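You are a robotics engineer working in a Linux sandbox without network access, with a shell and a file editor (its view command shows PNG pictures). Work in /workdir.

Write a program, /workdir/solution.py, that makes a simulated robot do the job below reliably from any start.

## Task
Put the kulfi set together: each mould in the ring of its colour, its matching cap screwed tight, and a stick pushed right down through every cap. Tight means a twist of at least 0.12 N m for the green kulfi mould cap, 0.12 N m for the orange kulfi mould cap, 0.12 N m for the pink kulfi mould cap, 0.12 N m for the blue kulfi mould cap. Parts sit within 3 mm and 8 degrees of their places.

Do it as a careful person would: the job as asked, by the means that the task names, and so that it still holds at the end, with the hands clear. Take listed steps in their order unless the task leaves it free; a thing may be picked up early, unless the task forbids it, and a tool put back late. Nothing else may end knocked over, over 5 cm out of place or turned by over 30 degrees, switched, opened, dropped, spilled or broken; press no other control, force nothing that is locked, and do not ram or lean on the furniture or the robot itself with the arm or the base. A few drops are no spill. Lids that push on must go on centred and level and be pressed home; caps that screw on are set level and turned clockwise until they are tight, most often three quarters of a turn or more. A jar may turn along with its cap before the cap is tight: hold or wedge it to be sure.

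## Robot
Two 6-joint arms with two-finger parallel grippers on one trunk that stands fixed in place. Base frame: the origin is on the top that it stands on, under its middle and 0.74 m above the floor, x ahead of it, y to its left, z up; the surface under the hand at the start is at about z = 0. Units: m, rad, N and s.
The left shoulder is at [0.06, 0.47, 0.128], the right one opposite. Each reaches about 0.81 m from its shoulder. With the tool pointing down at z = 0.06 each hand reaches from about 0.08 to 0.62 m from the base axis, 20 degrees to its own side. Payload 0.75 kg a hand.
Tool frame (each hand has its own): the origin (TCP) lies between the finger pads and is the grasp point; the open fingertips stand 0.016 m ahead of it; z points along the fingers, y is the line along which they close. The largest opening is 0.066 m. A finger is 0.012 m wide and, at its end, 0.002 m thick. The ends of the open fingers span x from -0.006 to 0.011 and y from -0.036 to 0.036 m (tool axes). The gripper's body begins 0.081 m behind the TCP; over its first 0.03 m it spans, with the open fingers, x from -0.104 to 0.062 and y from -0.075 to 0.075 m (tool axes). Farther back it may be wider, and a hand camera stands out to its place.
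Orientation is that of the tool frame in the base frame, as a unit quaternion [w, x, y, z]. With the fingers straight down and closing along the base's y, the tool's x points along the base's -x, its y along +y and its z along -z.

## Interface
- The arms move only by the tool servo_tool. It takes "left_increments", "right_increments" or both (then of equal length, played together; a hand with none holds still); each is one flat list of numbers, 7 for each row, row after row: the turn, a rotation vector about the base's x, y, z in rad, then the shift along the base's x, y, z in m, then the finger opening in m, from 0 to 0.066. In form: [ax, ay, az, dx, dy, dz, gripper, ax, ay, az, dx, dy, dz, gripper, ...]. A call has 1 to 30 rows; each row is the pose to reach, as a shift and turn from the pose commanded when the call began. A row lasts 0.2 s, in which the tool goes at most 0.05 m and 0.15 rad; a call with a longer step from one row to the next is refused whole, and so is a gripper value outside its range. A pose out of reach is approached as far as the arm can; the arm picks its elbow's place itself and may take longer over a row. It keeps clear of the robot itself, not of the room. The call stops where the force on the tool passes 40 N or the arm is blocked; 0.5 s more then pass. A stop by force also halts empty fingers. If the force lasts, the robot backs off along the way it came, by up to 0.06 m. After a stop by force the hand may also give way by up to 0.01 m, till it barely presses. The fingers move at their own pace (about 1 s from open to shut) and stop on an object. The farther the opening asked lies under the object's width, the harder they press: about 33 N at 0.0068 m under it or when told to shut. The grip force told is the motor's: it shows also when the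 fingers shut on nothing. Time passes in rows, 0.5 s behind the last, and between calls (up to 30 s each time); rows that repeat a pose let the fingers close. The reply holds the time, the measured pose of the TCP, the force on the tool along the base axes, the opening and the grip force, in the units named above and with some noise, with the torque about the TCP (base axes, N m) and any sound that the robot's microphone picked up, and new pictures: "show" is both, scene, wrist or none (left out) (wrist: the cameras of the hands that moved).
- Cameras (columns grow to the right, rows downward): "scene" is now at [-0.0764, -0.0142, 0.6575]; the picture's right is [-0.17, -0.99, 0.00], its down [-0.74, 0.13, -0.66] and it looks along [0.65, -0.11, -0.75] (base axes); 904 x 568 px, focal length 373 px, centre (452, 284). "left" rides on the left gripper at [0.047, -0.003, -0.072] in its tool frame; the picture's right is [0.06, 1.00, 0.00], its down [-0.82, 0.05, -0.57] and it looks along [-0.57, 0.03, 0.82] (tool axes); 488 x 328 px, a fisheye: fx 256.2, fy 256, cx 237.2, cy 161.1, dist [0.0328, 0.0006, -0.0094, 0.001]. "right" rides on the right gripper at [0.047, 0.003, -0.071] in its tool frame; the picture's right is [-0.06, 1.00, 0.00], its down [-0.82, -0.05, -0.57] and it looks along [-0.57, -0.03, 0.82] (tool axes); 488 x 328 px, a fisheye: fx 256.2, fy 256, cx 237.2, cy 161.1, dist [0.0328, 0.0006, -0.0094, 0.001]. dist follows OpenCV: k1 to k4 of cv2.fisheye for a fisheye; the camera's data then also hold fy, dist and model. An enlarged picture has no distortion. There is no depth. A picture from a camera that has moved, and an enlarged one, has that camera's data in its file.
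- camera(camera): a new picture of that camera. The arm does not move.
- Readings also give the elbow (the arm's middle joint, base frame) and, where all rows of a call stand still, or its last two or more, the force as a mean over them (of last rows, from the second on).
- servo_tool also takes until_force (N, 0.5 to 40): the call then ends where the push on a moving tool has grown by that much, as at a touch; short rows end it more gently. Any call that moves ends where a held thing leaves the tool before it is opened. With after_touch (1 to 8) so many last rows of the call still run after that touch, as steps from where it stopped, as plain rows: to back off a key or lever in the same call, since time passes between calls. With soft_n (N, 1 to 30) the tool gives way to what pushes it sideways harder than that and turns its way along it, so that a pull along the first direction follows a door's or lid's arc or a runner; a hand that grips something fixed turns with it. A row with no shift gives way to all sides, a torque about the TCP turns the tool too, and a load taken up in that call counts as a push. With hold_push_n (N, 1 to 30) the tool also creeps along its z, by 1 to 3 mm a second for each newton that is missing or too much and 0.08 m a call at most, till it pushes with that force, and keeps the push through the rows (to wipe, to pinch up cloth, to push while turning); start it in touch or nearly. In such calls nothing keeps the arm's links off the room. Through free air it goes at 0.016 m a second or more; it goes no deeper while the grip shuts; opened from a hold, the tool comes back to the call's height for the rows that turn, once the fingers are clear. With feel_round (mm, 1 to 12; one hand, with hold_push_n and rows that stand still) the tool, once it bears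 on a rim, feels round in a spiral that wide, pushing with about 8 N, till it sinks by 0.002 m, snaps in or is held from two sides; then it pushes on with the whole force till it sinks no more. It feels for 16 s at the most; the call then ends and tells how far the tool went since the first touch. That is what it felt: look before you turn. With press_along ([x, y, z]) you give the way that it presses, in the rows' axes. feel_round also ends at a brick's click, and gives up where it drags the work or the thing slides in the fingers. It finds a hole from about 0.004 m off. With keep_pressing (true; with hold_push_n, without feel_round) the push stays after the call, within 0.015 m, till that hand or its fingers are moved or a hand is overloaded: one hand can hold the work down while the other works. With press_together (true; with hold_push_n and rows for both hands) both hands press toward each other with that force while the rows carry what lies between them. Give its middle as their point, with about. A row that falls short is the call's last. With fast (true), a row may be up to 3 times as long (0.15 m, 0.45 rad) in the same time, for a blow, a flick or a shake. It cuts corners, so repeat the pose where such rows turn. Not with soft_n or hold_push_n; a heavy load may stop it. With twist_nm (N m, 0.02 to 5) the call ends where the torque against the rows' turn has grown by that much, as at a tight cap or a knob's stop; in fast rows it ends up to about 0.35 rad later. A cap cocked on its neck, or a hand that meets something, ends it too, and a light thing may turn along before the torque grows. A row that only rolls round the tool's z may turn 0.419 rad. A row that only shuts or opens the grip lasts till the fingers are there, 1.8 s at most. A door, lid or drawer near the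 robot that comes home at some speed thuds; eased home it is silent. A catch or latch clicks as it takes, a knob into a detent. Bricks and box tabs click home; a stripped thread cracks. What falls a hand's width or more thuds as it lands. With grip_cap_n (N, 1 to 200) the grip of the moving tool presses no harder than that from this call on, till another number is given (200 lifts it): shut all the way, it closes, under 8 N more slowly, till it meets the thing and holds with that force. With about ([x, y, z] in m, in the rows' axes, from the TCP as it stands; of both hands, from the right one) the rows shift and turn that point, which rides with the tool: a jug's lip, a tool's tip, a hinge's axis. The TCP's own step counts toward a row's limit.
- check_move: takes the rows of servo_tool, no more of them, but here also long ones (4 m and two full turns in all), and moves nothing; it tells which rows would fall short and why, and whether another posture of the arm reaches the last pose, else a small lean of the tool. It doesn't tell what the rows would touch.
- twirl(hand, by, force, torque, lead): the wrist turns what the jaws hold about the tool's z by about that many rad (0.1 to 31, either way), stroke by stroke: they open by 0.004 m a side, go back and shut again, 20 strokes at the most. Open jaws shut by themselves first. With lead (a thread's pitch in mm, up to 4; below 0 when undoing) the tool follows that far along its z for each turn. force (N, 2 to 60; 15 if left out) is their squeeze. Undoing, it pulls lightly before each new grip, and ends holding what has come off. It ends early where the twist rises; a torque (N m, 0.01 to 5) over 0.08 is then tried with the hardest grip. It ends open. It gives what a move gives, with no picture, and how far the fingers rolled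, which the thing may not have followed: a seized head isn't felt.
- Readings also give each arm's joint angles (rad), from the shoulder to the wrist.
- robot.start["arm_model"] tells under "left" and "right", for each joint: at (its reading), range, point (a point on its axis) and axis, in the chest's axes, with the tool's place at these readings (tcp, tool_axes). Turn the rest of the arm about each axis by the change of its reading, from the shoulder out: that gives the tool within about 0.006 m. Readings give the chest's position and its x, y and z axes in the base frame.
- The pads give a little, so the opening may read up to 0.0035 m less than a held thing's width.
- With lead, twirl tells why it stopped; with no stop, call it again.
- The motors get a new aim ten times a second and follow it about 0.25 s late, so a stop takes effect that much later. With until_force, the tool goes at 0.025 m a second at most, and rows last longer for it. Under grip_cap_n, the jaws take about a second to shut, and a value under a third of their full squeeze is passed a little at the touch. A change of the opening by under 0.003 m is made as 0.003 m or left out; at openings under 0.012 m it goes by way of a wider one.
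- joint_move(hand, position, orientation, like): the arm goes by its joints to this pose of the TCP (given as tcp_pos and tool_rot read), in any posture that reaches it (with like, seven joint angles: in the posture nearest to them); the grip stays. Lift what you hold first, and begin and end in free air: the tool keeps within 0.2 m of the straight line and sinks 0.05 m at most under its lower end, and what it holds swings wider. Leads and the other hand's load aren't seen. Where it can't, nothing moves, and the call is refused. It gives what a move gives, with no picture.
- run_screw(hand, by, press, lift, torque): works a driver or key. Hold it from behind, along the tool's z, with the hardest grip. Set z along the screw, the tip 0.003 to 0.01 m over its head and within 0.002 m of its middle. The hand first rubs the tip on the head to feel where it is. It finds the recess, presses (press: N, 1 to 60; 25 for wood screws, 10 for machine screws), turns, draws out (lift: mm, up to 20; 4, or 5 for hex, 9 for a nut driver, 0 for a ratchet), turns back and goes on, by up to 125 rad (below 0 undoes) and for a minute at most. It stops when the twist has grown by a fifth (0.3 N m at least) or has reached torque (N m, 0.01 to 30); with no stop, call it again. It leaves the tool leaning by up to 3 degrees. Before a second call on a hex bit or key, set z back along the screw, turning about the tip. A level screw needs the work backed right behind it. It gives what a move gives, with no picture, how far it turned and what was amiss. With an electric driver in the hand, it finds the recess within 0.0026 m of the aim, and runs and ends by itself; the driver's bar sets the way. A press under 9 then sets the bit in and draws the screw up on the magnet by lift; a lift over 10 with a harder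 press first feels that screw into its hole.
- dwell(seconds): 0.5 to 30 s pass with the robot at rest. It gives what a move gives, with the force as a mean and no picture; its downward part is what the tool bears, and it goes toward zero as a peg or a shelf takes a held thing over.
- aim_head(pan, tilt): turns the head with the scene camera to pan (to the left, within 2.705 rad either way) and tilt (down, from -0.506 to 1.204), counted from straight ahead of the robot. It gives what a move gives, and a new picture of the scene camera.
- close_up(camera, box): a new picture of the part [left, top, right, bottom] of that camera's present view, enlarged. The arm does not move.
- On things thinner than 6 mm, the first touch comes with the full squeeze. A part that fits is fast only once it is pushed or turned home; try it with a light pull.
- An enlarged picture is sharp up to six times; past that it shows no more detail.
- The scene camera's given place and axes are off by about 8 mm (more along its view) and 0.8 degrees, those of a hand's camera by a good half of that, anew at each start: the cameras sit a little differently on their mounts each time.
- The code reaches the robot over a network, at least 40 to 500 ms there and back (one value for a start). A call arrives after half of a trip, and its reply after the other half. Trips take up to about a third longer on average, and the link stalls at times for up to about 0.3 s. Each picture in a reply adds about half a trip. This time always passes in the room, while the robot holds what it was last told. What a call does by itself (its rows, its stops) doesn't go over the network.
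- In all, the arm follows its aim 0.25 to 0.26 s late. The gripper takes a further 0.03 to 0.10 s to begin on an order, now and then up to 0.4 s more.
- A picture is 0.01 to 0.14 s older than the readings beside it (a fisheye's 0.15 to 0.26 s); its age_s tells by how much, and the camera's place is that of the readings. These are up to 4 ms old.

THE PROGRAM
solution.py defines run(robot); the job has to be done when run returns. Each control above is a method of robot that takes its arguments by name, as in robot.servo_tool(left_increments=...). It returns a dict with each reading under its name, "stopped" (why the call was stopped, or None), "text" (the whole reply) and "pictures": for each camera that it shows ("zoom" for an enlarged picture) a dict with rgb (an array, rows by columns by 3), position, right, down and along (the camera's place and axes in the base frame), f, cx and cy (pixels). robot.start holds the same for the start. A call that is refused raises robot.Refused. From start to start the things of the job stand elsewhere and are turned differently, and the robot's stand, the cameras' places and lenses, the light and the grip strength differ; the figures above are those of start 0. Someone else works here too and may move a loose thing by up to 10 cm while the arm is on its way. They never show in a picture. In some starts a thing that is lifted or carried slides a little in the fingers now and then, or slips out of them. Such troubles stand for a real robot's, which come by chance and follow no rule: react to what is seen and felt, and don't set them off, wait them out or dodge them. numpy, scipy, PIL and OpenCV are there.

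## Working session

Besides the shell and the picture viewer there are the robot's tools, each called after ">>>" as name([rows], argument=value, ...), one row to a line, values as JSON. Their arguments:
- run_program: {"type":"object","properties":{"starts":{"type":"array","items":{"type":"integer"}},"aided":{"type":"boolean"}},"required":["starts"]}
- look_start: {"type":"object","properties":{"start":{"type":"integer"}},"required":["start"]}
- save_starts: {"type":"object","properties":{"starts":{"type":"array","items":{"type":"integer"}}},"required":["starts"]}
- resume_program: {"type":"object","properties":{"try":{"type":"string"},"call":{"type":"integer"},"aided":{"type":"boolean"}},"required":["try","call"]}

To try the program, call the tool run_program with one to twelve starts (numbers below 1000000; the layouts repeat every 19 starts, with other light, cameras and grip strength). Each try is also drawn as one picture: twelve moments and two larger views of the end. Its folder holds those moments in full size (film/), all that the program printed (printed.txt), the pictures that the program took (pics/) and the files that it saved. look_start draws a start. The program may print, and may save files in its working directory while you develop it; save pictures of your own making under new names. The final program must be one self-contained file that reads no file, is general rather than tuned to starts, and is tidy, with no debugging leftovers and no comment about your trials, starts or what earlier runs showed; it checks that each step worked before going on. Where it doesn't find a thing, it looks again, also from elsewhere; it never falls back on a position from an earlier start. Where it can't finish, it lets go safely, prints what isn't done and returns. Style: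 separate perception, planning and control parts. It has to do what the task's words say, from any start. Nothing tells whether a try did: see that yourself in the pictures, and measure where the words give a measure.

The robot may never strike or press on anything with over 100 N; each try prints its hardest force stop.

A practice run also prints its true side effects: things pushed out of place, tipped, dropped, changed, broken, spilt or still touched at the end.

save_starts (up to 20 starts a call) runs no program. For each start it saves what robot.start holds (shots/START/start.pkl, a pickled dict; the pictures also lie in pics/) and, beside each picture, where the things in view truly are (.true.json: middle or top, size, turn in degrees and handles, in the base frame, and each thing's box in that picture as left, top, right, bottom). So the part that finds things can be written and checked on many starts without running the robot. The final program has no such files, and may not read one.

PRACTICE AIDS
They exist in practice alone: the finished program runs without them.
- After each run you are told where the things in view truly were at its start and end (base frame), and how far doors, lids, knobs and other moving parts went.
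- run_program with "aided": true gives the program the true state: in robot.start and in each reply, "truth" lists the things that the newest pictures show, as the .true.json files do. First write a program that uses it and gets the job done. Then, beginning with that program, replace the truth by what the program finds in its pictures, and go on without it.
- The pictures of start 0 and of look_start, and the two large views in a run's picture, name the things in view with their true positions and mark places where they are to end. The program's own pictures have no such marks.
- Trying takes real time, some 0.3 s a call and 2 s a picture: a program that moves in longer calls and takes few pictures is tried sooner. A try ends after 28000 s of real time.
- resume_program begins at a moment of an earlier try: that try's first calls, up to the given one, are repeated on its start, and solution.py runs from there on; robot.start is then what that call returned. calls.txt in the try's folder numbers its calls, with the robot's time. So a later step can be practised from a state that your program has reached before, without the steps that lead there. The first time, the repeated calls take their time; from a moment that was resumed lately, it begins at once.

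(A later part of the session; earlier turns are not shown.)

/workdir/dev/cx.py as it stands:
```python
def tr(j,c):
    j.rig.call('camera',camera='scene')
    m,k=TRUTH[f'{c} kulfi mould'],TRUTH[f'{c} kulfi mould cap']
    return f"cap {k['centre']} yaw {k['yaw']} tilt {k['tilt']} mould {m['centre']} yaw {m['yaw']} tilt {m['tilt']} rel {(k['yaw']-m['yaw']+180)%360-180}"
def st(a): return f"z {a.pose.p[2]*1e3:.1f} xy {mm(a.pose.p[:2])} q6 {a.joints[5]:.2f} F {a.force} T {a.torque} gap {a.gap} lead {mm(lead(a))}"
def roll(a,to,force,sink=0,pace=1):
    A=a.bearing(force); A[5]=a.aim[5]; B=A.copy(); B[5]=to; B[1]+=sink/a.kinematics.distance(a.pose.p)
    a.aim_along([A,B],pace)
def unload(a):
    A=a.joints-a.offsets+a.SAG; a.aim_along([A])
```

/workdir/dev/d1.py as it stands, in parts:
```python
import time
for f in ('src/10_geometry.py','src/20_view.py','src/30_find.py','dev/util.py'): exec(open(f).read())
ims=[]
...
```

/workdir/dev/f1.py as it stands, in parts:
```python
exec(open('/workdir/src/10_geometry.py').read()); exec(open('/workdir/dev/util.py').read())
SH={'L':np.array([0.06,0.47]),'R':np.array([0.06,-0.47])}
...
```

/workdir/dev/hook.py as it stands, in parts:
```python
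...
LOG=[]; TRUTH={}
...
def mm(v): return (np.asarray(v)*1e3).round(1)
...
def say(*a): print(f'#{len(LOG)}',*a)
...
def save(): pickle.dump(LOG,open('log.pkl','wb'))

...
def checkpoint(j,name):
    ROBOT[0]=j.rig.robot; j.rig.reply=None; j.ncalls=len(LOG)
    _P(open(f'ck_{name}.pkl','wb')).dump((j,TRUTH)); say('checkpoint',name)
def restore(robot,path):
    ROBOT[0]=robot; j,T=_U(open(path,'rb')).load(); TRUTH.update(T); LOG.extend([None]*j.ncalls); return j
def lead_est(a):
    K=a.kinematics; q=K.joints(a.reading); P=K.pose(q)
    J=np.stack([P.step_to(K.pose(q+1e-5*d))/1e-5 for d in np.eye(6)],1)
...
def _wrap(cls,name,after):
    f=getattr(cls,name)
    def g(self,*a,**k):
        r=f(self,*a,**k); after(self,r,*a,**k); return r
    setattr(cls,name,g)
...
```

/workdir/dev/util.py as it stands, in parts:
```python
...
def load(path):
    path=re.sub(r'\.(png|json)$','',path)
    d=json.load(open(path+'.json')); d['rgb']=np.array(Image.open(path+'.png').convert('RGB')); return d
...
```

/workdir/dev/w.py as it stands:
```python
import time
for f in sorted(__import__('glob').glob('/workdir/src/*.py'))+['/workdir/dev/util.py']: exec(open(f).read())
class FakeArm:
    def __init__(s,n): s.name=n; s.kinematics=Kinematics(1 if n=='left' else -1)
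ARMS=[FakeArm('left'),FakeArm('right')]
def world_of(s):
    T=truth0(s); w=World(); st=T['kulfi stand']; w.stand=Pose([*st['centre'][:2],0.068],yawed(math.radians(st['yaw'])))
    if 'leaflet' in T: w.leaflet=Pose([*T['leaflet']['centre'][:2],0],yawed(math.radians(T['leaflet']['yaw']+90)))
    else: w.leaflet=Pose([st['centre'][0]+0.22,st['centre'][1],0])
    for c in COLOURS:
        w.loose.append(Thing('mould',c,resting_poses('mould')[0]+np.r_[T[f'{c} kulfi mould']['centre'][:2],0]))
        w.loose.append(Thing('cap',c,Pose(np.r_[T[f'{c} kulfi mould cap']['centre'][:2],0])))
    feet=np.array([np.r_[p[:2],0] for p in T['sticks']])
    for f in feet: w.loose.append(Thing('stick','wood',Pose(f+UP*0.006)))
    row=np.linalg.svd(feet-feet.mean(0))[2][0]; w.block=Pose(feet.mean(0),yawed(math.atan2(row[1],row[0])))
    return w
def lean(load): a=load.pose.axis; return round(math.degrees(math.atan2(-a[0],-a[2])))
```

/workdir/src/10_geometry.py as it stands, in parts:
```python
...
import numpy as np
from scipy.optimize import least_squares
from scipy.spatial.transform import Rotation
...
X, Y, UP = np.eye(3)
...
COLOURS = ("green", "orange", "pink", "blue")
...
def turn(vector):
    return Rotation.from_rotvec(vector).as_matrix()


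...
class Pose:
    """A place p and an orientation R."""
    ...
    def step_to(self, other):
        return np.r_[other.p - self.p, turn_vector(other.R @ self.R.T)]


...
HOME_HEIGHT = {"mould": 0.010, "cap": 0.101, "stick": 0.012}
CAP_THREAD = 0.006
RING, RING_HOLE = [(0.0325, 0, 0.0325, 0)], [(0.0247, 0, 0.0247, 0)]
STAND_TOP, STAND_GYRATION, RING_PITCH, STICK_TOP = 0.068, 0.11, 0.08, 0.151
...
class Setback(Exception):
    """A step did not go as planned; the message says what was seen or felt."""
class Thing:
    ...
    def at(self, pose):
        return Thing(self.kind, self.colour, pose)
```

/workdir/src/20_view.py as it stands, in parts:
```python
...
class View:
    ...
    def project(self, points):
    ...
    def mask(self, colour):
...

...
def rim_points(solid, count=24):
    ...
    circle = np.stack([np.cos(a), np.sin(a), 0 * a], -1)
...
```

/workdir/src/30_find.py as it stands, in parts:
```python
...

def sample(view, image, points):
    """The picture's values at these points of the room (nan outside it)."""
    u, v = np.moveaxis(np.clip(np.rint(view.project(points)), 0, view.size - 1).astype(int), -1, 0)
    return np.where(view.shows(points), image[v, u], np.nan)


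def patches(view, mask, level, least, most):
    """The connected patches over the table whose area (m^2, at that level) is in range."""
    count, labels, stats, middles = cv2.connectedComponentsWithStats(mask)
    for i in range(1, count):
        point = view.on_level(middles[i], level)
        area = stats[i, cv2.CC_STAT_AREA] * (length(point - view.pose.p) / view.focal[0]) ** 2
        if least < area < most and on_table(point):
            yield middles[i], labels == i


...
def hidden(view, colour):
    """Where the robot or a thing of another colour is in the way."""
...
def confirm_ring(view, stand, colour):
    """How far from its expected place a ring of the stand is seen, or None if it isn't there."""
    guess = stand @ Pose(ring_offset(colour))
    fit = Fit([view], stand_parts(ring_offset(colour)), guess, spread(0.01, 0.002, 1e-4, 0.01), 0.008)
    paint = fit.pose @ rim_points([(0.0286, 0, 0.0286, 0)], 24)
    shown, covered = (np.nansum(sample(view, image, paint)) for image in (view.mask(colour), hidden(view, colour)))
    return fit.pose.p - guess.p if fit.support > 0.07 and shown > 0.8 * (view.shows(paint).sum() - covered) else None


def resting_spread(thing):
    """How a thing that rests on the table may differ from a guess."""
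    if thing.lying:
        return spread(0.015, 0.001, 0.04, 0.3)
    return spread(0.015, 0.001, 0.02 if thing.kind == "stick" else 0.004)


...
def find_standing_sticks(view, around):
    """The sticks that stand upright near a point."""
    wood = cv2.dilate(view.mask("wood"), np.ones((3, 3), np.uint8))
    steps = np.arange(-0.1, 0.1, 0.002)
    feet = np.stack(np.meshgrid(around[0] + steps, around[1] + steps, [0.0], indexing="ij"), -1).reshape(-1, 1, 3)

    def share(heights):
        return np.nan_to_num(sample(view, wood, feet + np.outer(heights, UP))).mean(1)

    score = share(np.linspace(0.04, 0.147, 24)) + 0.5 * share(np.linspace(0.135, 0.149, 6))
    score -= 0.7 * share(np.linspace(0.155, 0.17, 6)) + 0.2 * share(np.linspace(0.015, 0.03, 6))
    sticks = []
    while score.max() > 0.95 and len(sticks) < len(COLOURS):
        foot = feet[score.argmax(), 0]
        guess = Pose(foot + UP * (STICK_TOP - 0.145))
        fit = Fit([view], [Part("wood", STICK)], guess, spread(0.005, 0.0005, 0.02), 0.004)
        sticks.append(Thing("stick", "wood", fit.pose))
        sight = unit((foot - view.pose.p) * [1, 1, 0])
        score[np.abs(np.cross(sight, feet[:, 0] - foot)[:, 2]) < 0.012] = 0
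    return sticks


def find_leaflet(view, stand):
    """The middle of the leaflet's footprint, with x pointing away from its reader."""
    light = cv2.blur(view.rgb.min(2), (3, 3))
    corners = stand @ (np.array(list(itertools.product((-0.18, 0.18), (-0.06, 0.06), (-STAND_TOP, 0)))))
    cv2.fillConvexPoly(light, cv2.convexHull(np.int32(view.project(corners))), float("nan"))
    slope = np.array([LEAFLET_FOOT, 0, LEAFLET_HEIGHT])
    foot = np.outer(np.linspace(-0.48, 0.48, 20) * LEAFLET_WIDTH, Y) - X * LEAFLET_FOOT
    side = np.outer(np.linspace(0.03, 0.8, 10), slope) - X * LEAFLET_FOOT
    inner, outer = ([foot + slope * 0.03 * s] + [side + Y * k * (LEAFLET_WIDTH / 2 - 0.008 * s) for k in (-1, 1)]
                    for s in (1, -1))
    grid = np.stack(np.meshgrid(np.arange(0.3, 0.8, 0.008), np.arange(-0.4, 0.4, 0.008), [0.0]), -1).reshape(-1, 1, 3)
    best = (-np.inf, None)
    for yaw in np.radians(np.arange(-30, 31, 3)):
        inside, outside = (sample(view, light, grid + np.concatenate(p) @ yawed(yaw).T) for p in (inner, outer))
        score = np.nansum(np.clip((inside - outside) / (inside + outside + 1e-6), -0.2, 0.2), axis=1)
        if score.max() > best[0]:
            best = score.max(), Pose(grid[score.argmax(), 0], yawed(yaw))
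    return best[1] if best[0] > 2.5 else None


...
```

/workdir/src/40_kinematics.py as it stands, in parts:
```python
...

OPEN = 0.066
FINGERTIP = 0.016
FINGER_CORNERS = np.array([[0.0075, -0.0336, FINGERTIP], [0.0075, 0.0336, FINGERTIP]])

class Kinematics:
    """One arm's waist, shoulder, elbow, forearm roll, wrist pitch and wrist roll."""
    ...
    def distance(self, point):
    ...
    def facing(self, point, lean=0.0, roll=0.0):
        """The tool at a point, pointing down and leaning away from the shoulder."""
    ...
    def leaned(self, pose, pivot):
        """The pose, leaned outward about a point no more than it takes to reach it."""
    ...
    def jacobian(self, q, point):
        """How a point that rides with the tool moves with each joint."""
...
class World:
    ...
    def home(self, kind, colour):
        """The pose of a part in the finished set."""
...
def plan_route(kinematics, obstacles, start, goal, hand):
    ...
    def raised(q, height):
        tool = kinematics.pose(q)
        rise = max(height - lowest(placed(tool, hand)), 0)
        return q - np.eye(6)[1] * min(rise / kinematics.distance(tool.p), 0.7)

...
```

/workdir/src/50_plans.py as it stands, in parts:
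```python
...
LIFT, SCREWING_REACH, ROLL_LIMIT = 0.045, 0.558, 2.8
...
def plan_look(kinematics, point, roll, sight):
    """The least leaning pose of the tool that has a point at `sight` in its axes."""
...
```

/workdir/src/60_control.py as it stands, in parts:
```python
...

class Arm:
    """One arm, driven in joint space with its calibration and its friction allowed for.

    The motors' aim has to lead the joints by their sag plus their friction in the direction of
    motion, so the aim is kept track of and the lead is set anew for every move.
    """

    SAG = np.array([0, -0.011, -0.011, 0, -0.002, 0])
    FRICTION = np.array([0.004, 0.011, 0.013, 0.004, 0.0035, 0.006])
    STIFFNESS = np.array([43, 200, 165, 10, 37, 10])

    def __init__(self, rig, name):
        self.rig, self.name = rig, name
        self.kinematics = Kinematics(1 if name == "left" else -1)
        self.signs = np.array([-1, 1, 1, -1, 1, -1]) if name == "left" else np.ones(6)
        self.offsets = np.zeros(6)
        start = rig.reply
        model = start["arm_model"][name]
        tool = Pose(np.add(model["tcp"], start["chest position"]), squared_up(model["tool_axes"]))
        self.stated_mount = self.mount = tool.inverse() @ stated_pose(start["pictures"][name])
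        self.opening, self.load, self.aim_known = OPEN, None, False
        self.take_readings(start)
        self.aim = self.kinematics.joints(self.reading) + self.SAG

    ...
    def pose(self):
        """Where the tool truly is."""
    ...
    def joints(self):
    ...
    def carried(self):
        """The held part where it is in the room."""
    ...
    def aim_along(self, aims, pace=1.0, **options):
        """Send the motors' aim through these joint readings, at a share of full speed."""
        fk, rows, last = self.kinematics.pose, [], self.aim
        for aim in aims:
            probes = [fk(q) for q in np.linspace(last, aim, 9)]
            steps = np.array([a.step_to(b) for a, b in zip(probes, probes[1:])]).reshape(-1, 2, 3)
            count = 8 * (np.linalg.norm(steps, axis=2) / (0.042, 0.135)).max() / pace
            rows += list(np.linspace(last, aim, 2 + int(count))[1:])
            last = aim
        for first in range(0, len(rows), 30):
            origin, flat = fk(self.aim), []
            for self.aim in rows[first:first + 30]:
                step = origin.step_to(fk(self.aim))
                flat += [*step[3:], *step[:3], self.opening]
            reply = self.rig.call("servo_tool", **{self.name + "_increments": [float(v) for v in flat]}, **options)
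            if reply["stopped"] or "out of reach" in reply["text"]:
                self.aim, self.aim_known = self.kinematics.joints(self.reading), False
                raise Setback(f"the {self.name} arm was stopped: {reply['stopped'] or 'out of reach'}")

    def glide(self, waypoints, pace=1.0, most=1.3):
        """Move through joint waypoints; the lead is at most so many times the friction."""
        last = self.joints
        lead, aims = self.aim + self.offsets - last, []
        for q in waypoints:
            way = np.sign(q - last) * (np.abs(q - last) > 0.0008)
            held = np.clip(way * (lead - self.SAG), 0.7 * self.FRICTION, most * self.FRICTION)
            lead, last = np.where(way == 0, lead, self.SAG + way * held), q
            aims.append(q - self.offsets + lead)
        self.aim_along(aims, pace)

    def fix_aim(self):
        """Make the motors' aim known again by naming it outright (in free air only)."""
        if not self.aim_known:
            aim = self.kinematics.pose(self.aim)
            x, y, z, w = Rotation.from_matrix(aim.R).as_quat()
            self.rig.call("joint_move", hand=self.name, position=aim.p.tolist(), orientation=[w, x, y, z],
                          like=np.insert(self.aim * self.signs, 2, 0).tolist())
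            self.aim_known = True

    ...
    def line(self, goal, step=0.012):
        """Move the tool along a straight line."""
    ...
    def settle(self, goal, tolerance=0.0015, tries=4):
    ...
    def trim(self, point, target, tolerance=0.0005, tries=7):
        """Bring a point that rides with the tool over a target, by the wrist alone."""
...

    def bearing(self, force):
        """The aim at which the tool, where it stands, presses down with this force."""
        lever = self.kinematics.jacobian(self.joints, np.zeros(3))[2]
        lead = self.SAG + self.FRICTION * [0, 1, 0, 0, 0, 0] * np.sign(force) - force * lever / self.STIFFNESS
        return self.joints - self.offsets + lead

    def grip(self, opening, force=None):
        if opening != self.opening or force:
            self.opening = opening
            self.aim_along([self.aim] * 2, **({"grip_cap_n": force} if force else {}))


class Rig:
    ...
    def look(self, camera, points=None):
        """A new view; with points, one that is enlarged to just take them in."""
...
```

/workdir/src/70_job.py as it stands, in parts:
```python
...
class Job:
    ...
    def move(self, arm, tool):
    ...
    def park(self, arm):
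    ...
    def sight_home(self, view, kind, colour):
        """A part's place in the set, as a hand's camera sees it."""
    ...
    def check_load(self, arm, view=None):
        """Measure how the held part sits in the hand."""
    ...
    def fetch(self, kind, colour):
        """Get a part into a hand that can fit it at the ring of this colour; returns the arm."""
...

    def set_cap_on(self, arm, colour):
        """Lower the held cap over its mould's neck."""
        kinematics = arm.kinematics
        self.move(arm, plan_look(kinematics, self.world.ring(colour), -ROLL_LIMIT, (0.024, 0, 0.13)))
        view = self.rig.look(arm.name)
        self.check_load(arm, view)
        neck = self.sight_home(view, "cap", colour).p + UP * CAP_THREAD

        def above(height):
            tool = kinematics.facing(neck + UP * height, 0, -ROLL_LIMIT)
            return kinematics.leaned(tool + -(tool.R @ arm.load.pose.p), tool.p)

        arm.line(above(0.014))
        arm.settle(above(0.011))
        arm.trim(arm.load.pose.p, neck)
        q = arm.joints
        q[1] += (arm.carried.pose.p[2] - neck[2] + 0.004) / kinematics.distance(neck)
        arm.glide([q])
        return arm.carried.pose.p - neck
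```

```bash
cd /workdir; cat > dev/f3.py <<'E'
exec(open('/workdir/dev/w.py').read())
for run in sys.argv[1:]:
  L=pickle.load(open(f'runs/{run}/log.pkl','rb'))
  for i,e in enumerate(L):
    if not e or 'left_tcp_pos' not in e[2]: continue
    n='left' if 'left_increments' in e[1] else 'right' if 'right_increments' in e[1] else None
    if not n: continue
    r=e[2]; K=Kinematics(1 if n=='left' else -1); enc=np.delete(r[n+'_joint angles'],2)*(np.array([-1,1,1,-1,1,-1]) if n=='left' else 1)
    q=K.joints(Pose(r[n+'_tcp_pos'],K.pose(enc).R)); P=K.pose(q); J=np.stack([P.step_to(K.pose(q+1e-5*d))/1e-5 for d in np.eye(6)],1)
    tau=-J.T@np.r_[r[n+'_force'],r[n+'_wrist_torque']]
    print(i+1,n[0],len(e[1][n+'_increments'])//7,'lead',((e[4][n]-q)*1e3).round(0),'tau',tau.round(2),'q-enc',((q-enc)*1e3).round(0))
E
python dev/f3.py 018_start7 019_start7
```

```text
224 l 12 lead [ -7.  -6. -19.   1.  -2.   5.] tau [-0.21 -0.65 -1.92 -0.14 -1.09 -0.03] q-enc [ 0.  0. -3.  0.  3.  0.]
227 l 6 lead [-5. -6.  0. -1. -6. -2.] tau [-0.17  0.46  0.7  -0.04  0.22 -0.01] q-enc [-1.  0. -2. -0.  1. -1.]
230 l 5 lead [-4. -8.  3. -1. -6. -5.] tau [-0.27  0.7   0.55 -0.2   0.04 -0.06] q-enc [ 1.  0. -4.  0.  3.  1.]
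231 l 2 lead [-2. -7. -1. -1.  0.  1.] tau [-0.2   2.46  1.68  0.    0.13 -0.04] q-enc [ 1. -0.  0.  0.  0.  1.]
232 l 6 lead [ -2. -28. -15.  -2.  -5.   1.] tau [-0.3  -1.42 -1.31 -0.17 -0.2  -0.01] q-enc [ 0. -0. -1.  0.  1.  0.]
235 l 28 lead [ -3.  -5. -22.  -1.   4.  -5.] tau [ 0.11 -1.05 -2.36  0.01 -1.49 -0.02] q-enc [-0. -0. -1. -0.  1. -0.]
238 l 8 lead [ -3.  -3. -12.  -1.   6.  -3.] tau [-0.05  0.93  0.95 -0.04  0.28 -0.07] q-enc [-1.  1. -5. -0.  3. -1.]
239 l 1 lead [ -3.  -8. -14.   2.   1.  -3.] tau [-0.37 -0.48 -1.57 -0.12 -1.05 -0.02] q-enc [-1.  0. -2. -0.  2. -1.]
240 l 1 lead [ -3. -11. -13.   1.   1.  -3.] tau [-0.39  0.13 -0.31 -0.12 -0.36 -0.01] q-enc [-0. -0. -1. -0.  1. -0.]
241 l 1 lead [ -3. -10. -15.  -4.   8.  -2.] tau [-0.07 -0.07 -0.32 -0.09 -0.19 -0.04] q-enc [-1. -1.  0. -0.  1. -1.]
242 l 1 lead [ -3. -11. -14.  -4.   4.  -5.] tau [-0.04 -0.34 -0.9   0.01 -0.58 -0.1 ] q-enc [ 1. -0. -0.  0.  0.  1.]
243 l 1 lead [ -2. -11. -15.  -2.  -1.  -4.] tau [ 0.14 -0.4  -1.2   0.02 -0.81 -0.01] q-enc [ 1. -1.  1.  0.  0.  1.]
244 l 1 lead [ -1. -11. -14.   4.   3.  -3.] tau [ 0.34  0.21 -0.54  0.18 -0.54  0.01] q-enc [-0. -0. -0. -0.  0. -0.]
245 l 1 lead [ -2. -10. -14.   1.  -1.  -4.] tau [-0.01 -0.84 -1.82  0.02 -1.09 -0.02] q-enc [ 0. -1.  0.  0.  1.  0.]
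246 l 1 lead [-2.  4. -8. -1. -1. -3.] tau [-0.17  3.2   0.48 -0.02 -1.28 -0.06] q-enc [-0. -1.  2. -0. -2. -0.]
248 l 15 lead [ 3. -1. -8.  1.  7. 12.] tau [ 0.21  2.56  1.32  0.18 -0.    0.07] q-enc [-0.  1. -3. -0.  1. -0.]
249 l 16 lead [-1.  5.  1. -3. -5. 13.] tau [ 0.03  4.07  1.66 -0.1  -0.65  0.1 ] q-enc [-1. -0. -0. -0.  1. -1.]
250 l 15 lead [ 0. 10. -5. -1.  1.  7.] tau [ 0.48  4.42  1.66  0.18 -0.82  0.11] q-enc [ 0.  1. -1.  0.  0.  0.]
252 l 1 lead [  0. -11. -11.   0.  -2.  -1.] tau [0.2  2.23 1.75 0.07 0.33 0.03] q-enc [ 0.  0. -1.  0.  0.  0.]
253 l 2 lead [  0. -10. -12.  -1.  -3.  -1.] tau [-0.08 -0.3  -0.65  0.02 -0.36  0.01] q-enc [ 0. -0. -0.  0.  0.  0.]
254 l 30 lead [  0. -12. -13.   0.   5. -13.] tau [ 0.26  0.43  1.17  0.07  0.75 -0.06] q-enc [ 0. -1. -2.  0.  2.  0.]
255 l 12 lead [ -0. -12. -14.  -1.  -1. -10.] tau [ 0.07 -0.16 -0.93  0.03 -0.7  -0.05] q-enc [ 1. -0. -1.  0.  2.  1.]
256 l 2 lead [  1. -13. -13.  -1.   4.   0.] tau [ 0.07 -0.11 -0.13  0.08 -0.06  0.02] q-enc [-0.  0. -2. -0.  1. -0.]
257 l 15 lead [ 1.  7. -1.  4. -9. 10.] tau [ 0.52  5.23  2.53  0.26 -0.57  0.11] q-enc [ 1.  1. -1.  0.  1.  1.]
258 l 16 lead [-1.  9. -8. -5.  4. 10.] tau [-0.5   3.95  1.52 -0.24 -0.66  0.16] q-enc [-0. -1.  3. -0. -2. -0.]
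259 l 15 lead [ 0.  5.  1. -3.  0. 14.] tau [ 0.06  5.64  3.37 -0.15 -0.02  0.09] q-enc [-1. -1. -1. -0.  2. -1.]
261 l 1 lead [ -0. -11. -10.  -0.  -2.  -2.] tau [ 0.11  1.94  0.46  0.03 -0.68  0.04] q-enc [-0. -1. -2. -0.  2. -0.]
262 l 2 lead [ -0. -11. -10.  -0.   1.  -2.] tau [0.16 0.69 0.52 0.1  0.05 0.03] q-enc [-0. -0. -2. -0.  2. -0.]
263 l 30 lead [ -0. -11. -12.   3.   2. -14.] tau [-0.21  0.63  0.69 -0.17  0.25 -0.1 ] q-enc [-0. -1.  0. -0.  0. -0.]
264 l 12 lead [ -0. -12. -12.   2.  -1. -11.] tau [-0.33  0.27 -0.33 -0.13 -0.46 -0.04] q-enc [-0.  0. -2. -0.  1. -0.]
265 l 2 lead [  0. -12. -13.   2.   1.  -3.] tau [ 0.13  0.2  -0.19  0.08 -0.32 -0.  ] q-enc [-1. -0. -1. -0.  1. -1.]
267 l 9 lead [ 2.  7. -5.  2. -5. 11.] tau [ 0.46  6.02  3.25  0.12 -0.37  0.18] q-enc [ 1.  0. -1.  0.  1.  1.]
269 l 9 lead [-5. 14.  6. -2. -7. 10.] tau [-0.95  7.13  2.74 -0.31 -1.22  0.15] q-enc [-0.  1. -0. -0. -1. -0.]
271 l 7 lead [-0. 18.  8.  3.  4. 13.] tau [-0.43  7.63  4.9   0.1   0.4   0.18] q-enc [-1. -0.  0. -0.  0. -1.]
273 l 7 lead [  1.  41.  16.  -6. -11.  24.] tau [-0.17 13.35  6.6  -0.31 -1.15  0.45] q-enc [-1.  0.  1. -0. -1. -1.]
275 l 7 lead [-6. 56. 25. -9. -8. 26.] tau [-0.31 16.27  8.1  -0.33 -1.16  0.48] q-enc [ 0. -1.  2.  0. -1.  0.]
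277 l 7 lead [  0.  64.  34.  -5. -14. 803.] tau [ 0.1   0.14 -0.14 -0.02 -0.18 -0.09] q-enc [ 0.  0. -1.  0.  1.  0.]
267 l 2 lead [  1. -13. -12.   2.   1.  -3.] tau [-0.18  0.03 -0.14 -0.04 -0.17 -0.02] q-enc [-1.  1. -2. -0.  1. -1.]
268 l 5 lead [  6. -34. -18.  -4.   2.   6.] tau [-0.03 -1.49 -0.91  0.02  0.03  0.05] q-enc [ 0. -0.  2.  0. -1.  0.]
269 l 2 lead [  3. -33. -16.   1.  -1.   3.] tau [-0.13 -0.21  0.29  0.07  0.37  0.05] q-enc [ 0. -1. -1.  0.  2.  0.]
271 l 1 lead [ 3.  7. -7.  1. -4.  4.] tau [-0.26  3.9   0.6  -0.08 -1.48  0.01] q-enc [-0.  0. -3. -0.  3. -0.]
272 l 16 lead [  3.  13.  -0.   5. -11.   8.] tau [ 0.27  7.89  4.14  0.16 -0.7   0.08] q-enc [-0.  0. -3. -0.  2. -0.]
274 l 10 lead [ 0. 26.  4.  2. -8. 10.] tau [ 0.02  8.87  3.5   0.15 -1.53  0.15] q-enc [-0. -0.  0. -0. -0. -0.]
276 l 10 lead [ -1.  35.  12.  -1. -11.  10.] tau [-0.43 11.54  5.85  0.05 -0.94  0.08] q-enc [ 1.  0. -4.  0.  4.  1.]
278 l 10 lead [-3. 43. 21.  0. -9. 13.] tau [-0.03 13.2   6.95 -0.05 -0.93  0.26] q-enc [ 1.  1. -2.  0.  1.  1.]
280 l 10 lead [ -4.  54.  29.  -8. -13.  16.] tau [-0.99 17.81  9.8  -0.73 -0.69  0.39] q-enc [-1.  1. -3. -0.  2. -1.]
282 l 10 lead [ -1.  63.  33.  -3.  -7. 402.] tau [ 0.02  1.28  0.66 -0.06  0.02 -0.14] q-enc [-1.  1. -4. -0.  2. -1.]
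```

```bash
cd /workdir; ls runs/018_start7/pics | head -20; python - <<'E'
from PIL import Image
import glob
f=sorted(glob.glob('/workdir/runs/018_start7/pics/*left.png'))[-1]
im=Image.open(f).crop((130,0,370,200)).resize((960,800),Image.BICUBIC); im.save('/workdir/v/a.png')
E
```

```text
269_left.json
269_left.png
272_left.json
272_left.png
277_left.json
277_left.png
281_left.json
281_left.png
291_scene.json
291_scene.png
295_scene.json
295_scene.png
305_scene.json
305_scene.png
311_scene.json
311_scene.png
313_scene.json
313_scene.png
315_scene.json
315_scene.png
```

View /workdir/v/a.png

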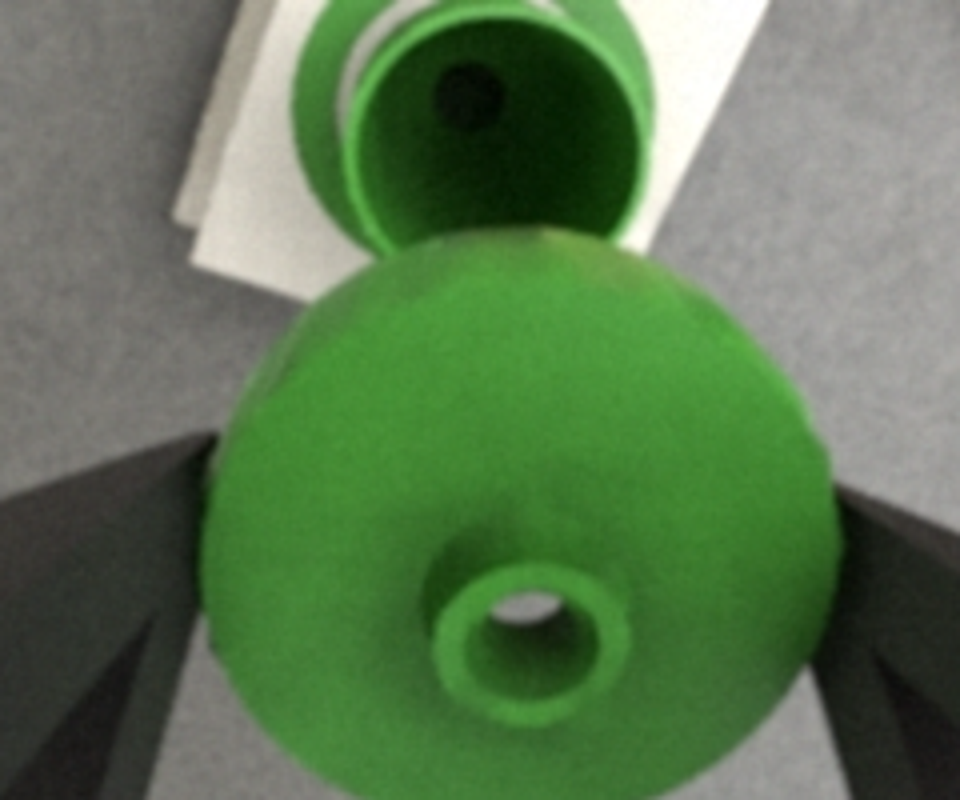

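```bash
cd /workdir; python - <<'E'
p='src/10_geometry.py'; s=open(p).read()
s=s.replace("from scipy.optimize","from scipy.ndimage import map_coordinates\nfrom scipy.optimize")
s=s.replace("CAP_THREAD = 0.006\n","CAP_THREAD, CAP_TOP, BOSS_TOP, BOSS_HOLE, MOUTH, MOUTH_HOLE = 0.006, 0.0142, 0.0205, 0.005, 0.102, 0.0203\n")
open(p,'w').write(s)
p='src/30_find.py'; s=open(p).read()
a=s.index('def sample'); b=s.index('def patches')
s=s[:a]+'''def sample(view, image, points, order=0):
    """The picture's values at these points of the room (nan outside it)."""
    return map_coordinates(image, np.moveaxis(view.project(points), -1, 0)[::-1], float, order, cval=np.nan)


def level_grid(xs, ys):
    return np.stack(np.meshgrid(xs, ys, [0.0]), -1).reshape(-1, 1, 3)


'''+s[b:]
s=s.replace('''feet = np.stack(np.meshgrid(around[0] + steps, around[1] + steps, [0.0], indexing="ij"), -1).reshape(-1, 1, 3)''','''feet = level_grid(around[0] + steps, around[1] + steps)''')
s=s.replace('''grid = np.stack(np.meshgrid(np.arange(0.3, 0.8, 0.008), np.arange(-0.4, 0.4, 0.008), [0.0]), -1).reshape(-1, 1, 3)''','''grid = level_grid(np.arange(0.3, 0.8, 0.008), np.arange(-0.4, 0.4, 0.008))''')
s=s.replace('''def resting_spread''','''def find_opening(view, guess, radius):
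    """The middle of a level, round opening near a guess (a lit rim round a hollow), or None."""
    steps = np.linspace(-0.004, 0.004, 41)
    middles, circle = guess + level_grid(steps, steps), rim_points([(1, 0, 1, 0)])[:24]
    brightness, scores = view.rgb.mean(2), []
    for size in radius + np.array([-0.0004, 0, 0.0004]):
        rim, hollow = (sample(view, brightness, middles + circle * (size + way * 0.0007), 1) for way in (1, -1))
        scores.append(np.nansum(np.tanh(2 * (rim - hollow) / (rim + hollow + 0.02)), axis=1) / len(circle))
    scores = np.max(scores, 0)
    return middles[scores.argmax(), 0] if scores.max() > 0.15 else None


def resting_spread''')
s=s.replace("(view.mask(colour), hidden(view, colour))","(view.mask(colour), hidden(view, colour) * 1)")
open(p,'w').write(s)

p='src/60_control.py'; s=open(p).read()
s=s.replace('''    The motors' aim has to lead the joints by their sag plus their friction in the direction of
    motion, so the aim is kept track of and the lead is set anew for every move.
''','''    The motors' aim has to lead the joints by their sag plus their friction in the direction of
    motion. So the aim is kept track of, and the lead that each way takes is learnt while moving.
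''')
s=s.replace('''        self.offsets = np.zeros(6)
''','''        self.offsets, self.friction = np.zeros(6), {1: self.FRICTION.copy(), -1: self.FRICTION.copy()}
''')
a=s.index('    def glide('); b=s.index('    def fix_aim')
s=s[:a]+'''    def glide(self, waypoints, pace=1.0, most=1.2):
        """Move through joint waypoints; the lead is at most so many times the friction."""
        start = last = self.joints
        lead, aims = self.aim + self.offsets - last, []
        for q in waypoints:
            way = np.sign(q - last) * (np.abs(q - last) > 0.0008)
            friction = np.where(way > 0, self.friction[1], self.friction[-1])
            kept = np.clip(way * (lead - self.SAG), 0.8 * friction, most * friction)
            lead, last = np.where(way == 0, lead, self.SAG + way * kept), q
            aims.append(q - self.offsets + lead)
        self.aim_along(aims, pace)
        lag = np.clip(way * (self.aim + self.offsets - self.joints - self.SAG), 0.3 * self.FRICTION, 2.2 * self.FRICTION)
        for sign, friction in self.friction.items():
            friction += 0.5 * (lag - friction) * (way == sign) * (sign * (self.joints - start) > 0.005)

'''+s[b:]
a=s.index('    def bearing('); b=s.index('    def grip(')
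s=s[:a]+'''    def sink(self, distance):
        """Lower the tool by the shoulder alone, which keeps it from straying sideways."""
        self.glide([self.joints + SHOULDER * distance / self.kinematics.distance(self.pose.p)])

    def press(self, force):
        """Press straight down with about this force on what the tool touches."""
        lever = self.kinematics.jacobian(self.joints, np.zeros(3))[2]
        lead = self.SAG + SHOULDER * self.friction[1] * (force > 0) - force * lever / self.STIFFNESS
        self.aim_along([self.joints - self.offsets + lead], 0.3)

    def roll(self, to, pace=1.0, **options):
        self.aim_along([np.r_[self.aim[:5], to - self.offsets[5]]], pace, **options)

'''+s[b:]
s=s.replace('''            if reply["stopped"] or "out of reach" in reply["text"]:
                self.aim, self.aim_known = self.kinematics.joints(self.reading), False
                raise Setback(f"the {self.name} arm was stopped: {reply['stopped'] or 'out of reach'}")
''','''            if reply["stopped"] or "out of reach" in reply["text"]:
                self.aim, self.aim_known = self.kinematics.joints(self.reading), False
                raise Stopped(reply["stopped"] or f"the {self.name} arm fell short")
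''')
s=s.replace('''class Arm:
''','''class Stopped(Setback):
    """A move ended early; the message is the robot's reason."""


class Arm:
''')
s=s.replace("    STIFFNESS = np.array([43, 200, 165, 10, 37, 10])\n","    STIFFNESS = np.array([43, 220, 165, 10, 37, 10])\n")
open(p,'w').write(s)
p='src/40_kinematics.py'; s=open(p).read()
s=s.replace("OPEN = 0.066\n","OPEN = 0.066\nSHOULDER = np.eye(6)[1]\n").replace("q - np.eye(6)[1] *","q - SHOULDER *")
open(p,'w').write(s)

p='src/70_job.py'; s=open(p).read()
a=s.index('    def set_cap_on')
s=s[:a]+'''    def start_cap(self, arm, colour):
        """Set the held cap on its mould's neck and give it the first turn."""
        kinematics, mould = arm.kinematics, self.world.home("mould", colour)
        self.move(arm, plan_look(kinematics, mould @ (UP * MOUTH), -ROLL_LIMIT, (0.025, 0, 0.12)))
        view = self.rig.look(arm.name)
        self.check_load(arm, view)
        mould = self.sight_home(view, "mould", colour)
        mouth = find_opening(view, mould @ (UP * MOUTH), MOUTH_HOLE)
        if mouth is None:
            raise Setback(f"the mouth of the {colour} mould is not in its place")

        def above(height):
            tool = kinematics.facing(mouth + UP * height, 0, -ROLL_LIMIT)
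            return kinematics.leaned(tool + -(tool.R @ arm.load.pose.p), tool.p)

        arm.line(above(0.009))
        arm.settle(above(0.006))
        arm.trim(arm.load.pose.p, mouth)
        arm.sink(arm.carried.pose.p[2] - mouth[2] + 0.008)
        arm.roll(ROLL_LIMIT)
        arm.press(0)
        cap = arm.carried
        arm.grip(OPEN)
        arm.load = None
        return cap

    def twist_cap(self, arm, cap, force, turn_to, twist=None):
        """Press the fingertips on a cap's top and turn; tells whether the twist was reached."""
        kinematics, top = arm.kinematics, cap.pose @ (UP * CAP_TOP)

        def hover(roll):
            return kinematics.leaned(kinematics.facing(top + UP * (FINGERTIP + 0.008), 0, roll), top)

        arm.line(hover(arm.joints[5]))
        if arm.settle(hover(arm.joints[5]), 0.003) > 0.005:
            raise Setback(f"the hand does not come clear of the {cap}")
        arm.opening = 0.036
        arm.roll(-turn_to)
        arm.trim(UP * FINGERTIP, top, 0.001)
        arm.sink((arm.pose @ (UP * FINGERTIP) - top)[2] + 0.003)
        arm.press(force)
        try:
            arm.roll(turn_to, **({"twist_nm": twist} if twist else {}))
        except Stopped as stop:
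            return str(stop)
        arm.press(0)
        return False
'''
open(p,'w').write(s)
p='dev/hook.py'; s=open(p).read()
s=s.replace("TRUTH.update(T); LOG.extend([None]*j.ncalls); return j","TRUTH.update(T); LOG.extend([None]*j.ncalls)\n    for a in j.arms: a.__dict__.setdefault('friction',{1:a.FRICTION.copy(),-1:a.FRICTION.copy()})\n    return j")
s+='''_fo=find_opening
def find_opening(view,guess,radius):
    r=_fo(view,guess,radius); say('  opening',None if r is None else (mm(r),mm(r-guess))); return r
'''
open(p,'w').write(s)
E
cat > dev/e12.py <<'E'
for n in ('sink','press','roll'): _wrap(Arm,n,lambda a,r,*x,n=n,**k:say('   ',n,x,st(a)))
_wrap(Arm,'trim',lambda a,r,*x,**k:say('    trim',mm(r)))
def run(robot):
    j=restore(robot,'/workdir/runs/016_start7/ck_moulds.pkl')
    try:
        for c,f in zip(COLOURS,(20,20,18,16)):
            a=j.fetch('cap',c)
            cap=j.start_cap(a,c); say('started',mm(cap.pose.p),tr(j,c)); cap.pose=Pose([*cap.pose.p[:2],0.104])
            say(j.twist_cap(a,cap,8,2.8),tr(j,c)); cap.pose.p[2]=0.1015
            for tw in (0.17,0.17,0.2): say(j.twist_cap(a,cap,f,2.0,tw),st(a)); say(tr(j,c))
            a.line(a.kinematics.leaned(a.pose+UP*0.04,a.pose.p)); say('END',tr(j,c)); j.world.fitted['cap',c]=cap.at(j.world.home('cap',c))
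        for a in j.arms: j.park(a)
        checkpoint(j,'caps')
    except Setback as e: say('SETBACK',e)
    save()
E
./mk.sh dev/hook.py dev/cx.py dev/e12.py
```

```text
1595 solution.py
```

>>> resume_program(try="016_start7", call=223, aided=true)

```text
start 7: the program ran to its end; ended at 716 s after 148 calls; force stops 0; side effects: none; picture: runs/020_start7/film.png
truly, at the start (base frame, m): kulfi stand middle [0.349, -0.055, 0.034], turned -91.0 degrees; green kulfi mould middle [0.428, -0.276, 0.051], turned -106.0 degrees; kulfi stick middle [0.216, -0.045, 0.079], turned -84.0 degrees; orange kulfi mould middle [0.461, 0.208, 0.051], turned -76.0 degrees; kulfi stick middle [0.22, -0.081, 0.079], turned -84.0 degrees; pink kulfi mould middle [0.428, 0.334, 0.051], turned -90.0 degrees; kulfi stick middle [0.223, -0.117, 0.079], turned -84.0 degrees; blue kulfi mould middle [0.543, -0.329, 0.051], turned -52.0 degrees; kulfi stick middle [0.227, -0.152, 0.079], turned -84.0 degrees; green kulfi mould cap middle [0.373, 0.206, 0.01], turned 4.0 degrees; orange kulfi mould cap middle [0.305, -0.401, 0.01], turned 157.0 degrees; pink kulfi mould cap middle [0.2, -0.266, 0.01], turned 55.0 degrees; blue kulfi mould cap middle [0.251, 0.343, 0.01], turned 7.0 degrees; stick block middle [0.219, -0.097, 0.018], turned -84.0 degrees; leaflet middle [0.599, -0.051, 0.133], turned -88.0 degrees
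truly, at the end (base frame, m): kulfi stand middle [0.349, -0.055, 0.034], turned -91.0 degrees; green kulfi mould middle [0.349, 0.066, 0.061], turned 85.0 degrees; kulfi stick middle [0.216, -0.045, 0.079], turned -84.0 degrees; orange kulfi mould middle [0.349, -0.016, 0.061], turned -29.0 degrees; kulfi stick middle [0.22, -0.081, 0.079], turned -84.0 degrees; pink kulfi mould middle [0.35, -0.096, 0.061], turned 38.0 degrees; kulfi stick middle [0.223, -0.117, 0.079], turned -84.0 degrees; blue kulfi mould middle [0.347, -0.175, 0.061], turned 101.0 degrees; kulfi stick middle [0.227, -0.152, 0.079], turned -84.0 degrees; green kulfi mould cap middle [0.349, 0.066, 0.111], turned -69.0 degrees; orange kulfi mould cap middle [0.349, -0.016, 0.111], turned 14.0 degrees; pink kulfi mould cap middle [0.2, -0.266, 0.01], turned 55.0 degrees; blue kulfi mould cap middle [0.251, 0.343, 0.01], turned 7.0 degrees; stick block middle [0.219, -0.097, 0.018], turned -84.0 degrees; leaflet middle [0.599, -0.051, 0.133], turned -88.0 degrees
 F [-6.1 -9.7 -2.6] T [ 0.05 -0.06 -0.07] gap 0.035 lead [  0.  -27.3  20.3  -2.  -17.1   2.2]
#336 False cap [0.349, -0.014, 0.112] yaw 82.0 tilt 0 mould [0.349, -0.014, 0.061] yaw -59.0 tilt 0 rel 141.0
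#340     roll (-2.0,) z 140.7 xy [355.2  -9.9] q6 -2.00 F [3.1 4.  0.2] T [-0.02  0.04 -0.07] gap 0.035 lead [  2.7 -38.1   8.    2.3  -7.7  -4.7]
#342     trim 0.7
#343     sink (np.float64(0.013268459697501938),) z 132.4 xy [357.6  -7.7] q6 -2.00 F [-4.  -8.7  7.5] T [ 0.12  0.02 -0.04] gap 0.035 lead [  3.2   1.   14.4   3.  -13.2   0.6]
#344     press (20,) z 132.7 xy [358.   -7.5] q6 -2.00 F [ -6.2 -10.3  24. ] T [ 0.49 -0.14  0.03] gap 0.035 lead [  0.5  36.   49.8   3.7 -21.3   0.6]
   # 345 servo_tool ['stopped in row 14 (right hand): the torque grew by the amount asked; the commanded pose is now the measured one']
#345 stopped in row 14 (right hand): the torque grew by the amount asked; the commanded pose is now the measured one z 131.2 xy [356.9  -7.1] q6 -0.22 F [-0.6 -0.3  1. ] T [ 0.05 -0.04 -0.07] gap 0.0352 lead [0. 0. 0. 0. 0. 0.]
#346 cap [0.35, -0.014, 0.111] yaw -17.0 tilt 0 mould [0.35, -0.014, 0.061] yaw -59.0 tilt 0 rel 42.0
#351     roll (-2.0,) z 137.0 xy [351.5  -7.4] q6 -2.01 F [-2.2 -3.5 -1.2] T [-0.05  0.03 -0.06] gap 0.035 lead [  6.  -44.4  93.6 -26.7 -81.1   5.9]
#358     trim 48.2
#359     sink (np.float64(0.016373051923790693),) z 127.4 xy [330.1 -45.9] q6 -2.01 F [-0.8 -2.1 16.9] T [ 0.41 -0.19  0.08] gap 0.0356 lead [ 10.1   0.6  85.  -26.1 -72.5   7.1]
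#360     press (20,) z 128.0 xy [331.  -44.7] q6 -2.01 F [ -7.3 -11.4  19.2] T [ 0.49 -0.22  0.03] gap 0.0348 lead [   6.3   -4.6  114.7  -26.1 -101.3    1.4]
   # 361 servo_tool ['stopped in row 22 (right hand): the torque grew by the amount asked; the commanded pose is now the measured one']
#361 stopped in row 22 (right hand): the torque grew by the amount asked; the commanded pose is now the measured one z 104.3 xy [322.4 -39.3] q6 0.76 F [2.1 4.4 1.3] T [-0.05  0.04 -0.07] gap 0.037 lead [0. 0. 0. 0. 0. 0.]
#362 cap [0.351, -0.013, 0.111] yaw 35.0 tilt 0 mould [0.351, -0.013, 0.061] yaw -7.0 tilt 0 rel 42.0
#365     roll (-2.0,) z 139.1 xy [358.1 -10.7] q6 -2.00 F [-2.9 -5.6 -2. ] T [ 0.    0.08 -0.07] gap 0.037 lead [   7.5  -68.7  133.8   -2.7 -112.8    3.3]
   # 371 servo_tool ['right hand out of reach, approached as far as the arm can: row 1 (row 1: joint 5 at its end (1 is at the shoulder); short by 0.008 m and 0.052 rad)']
#371 SETBACK the right arm fell short
```

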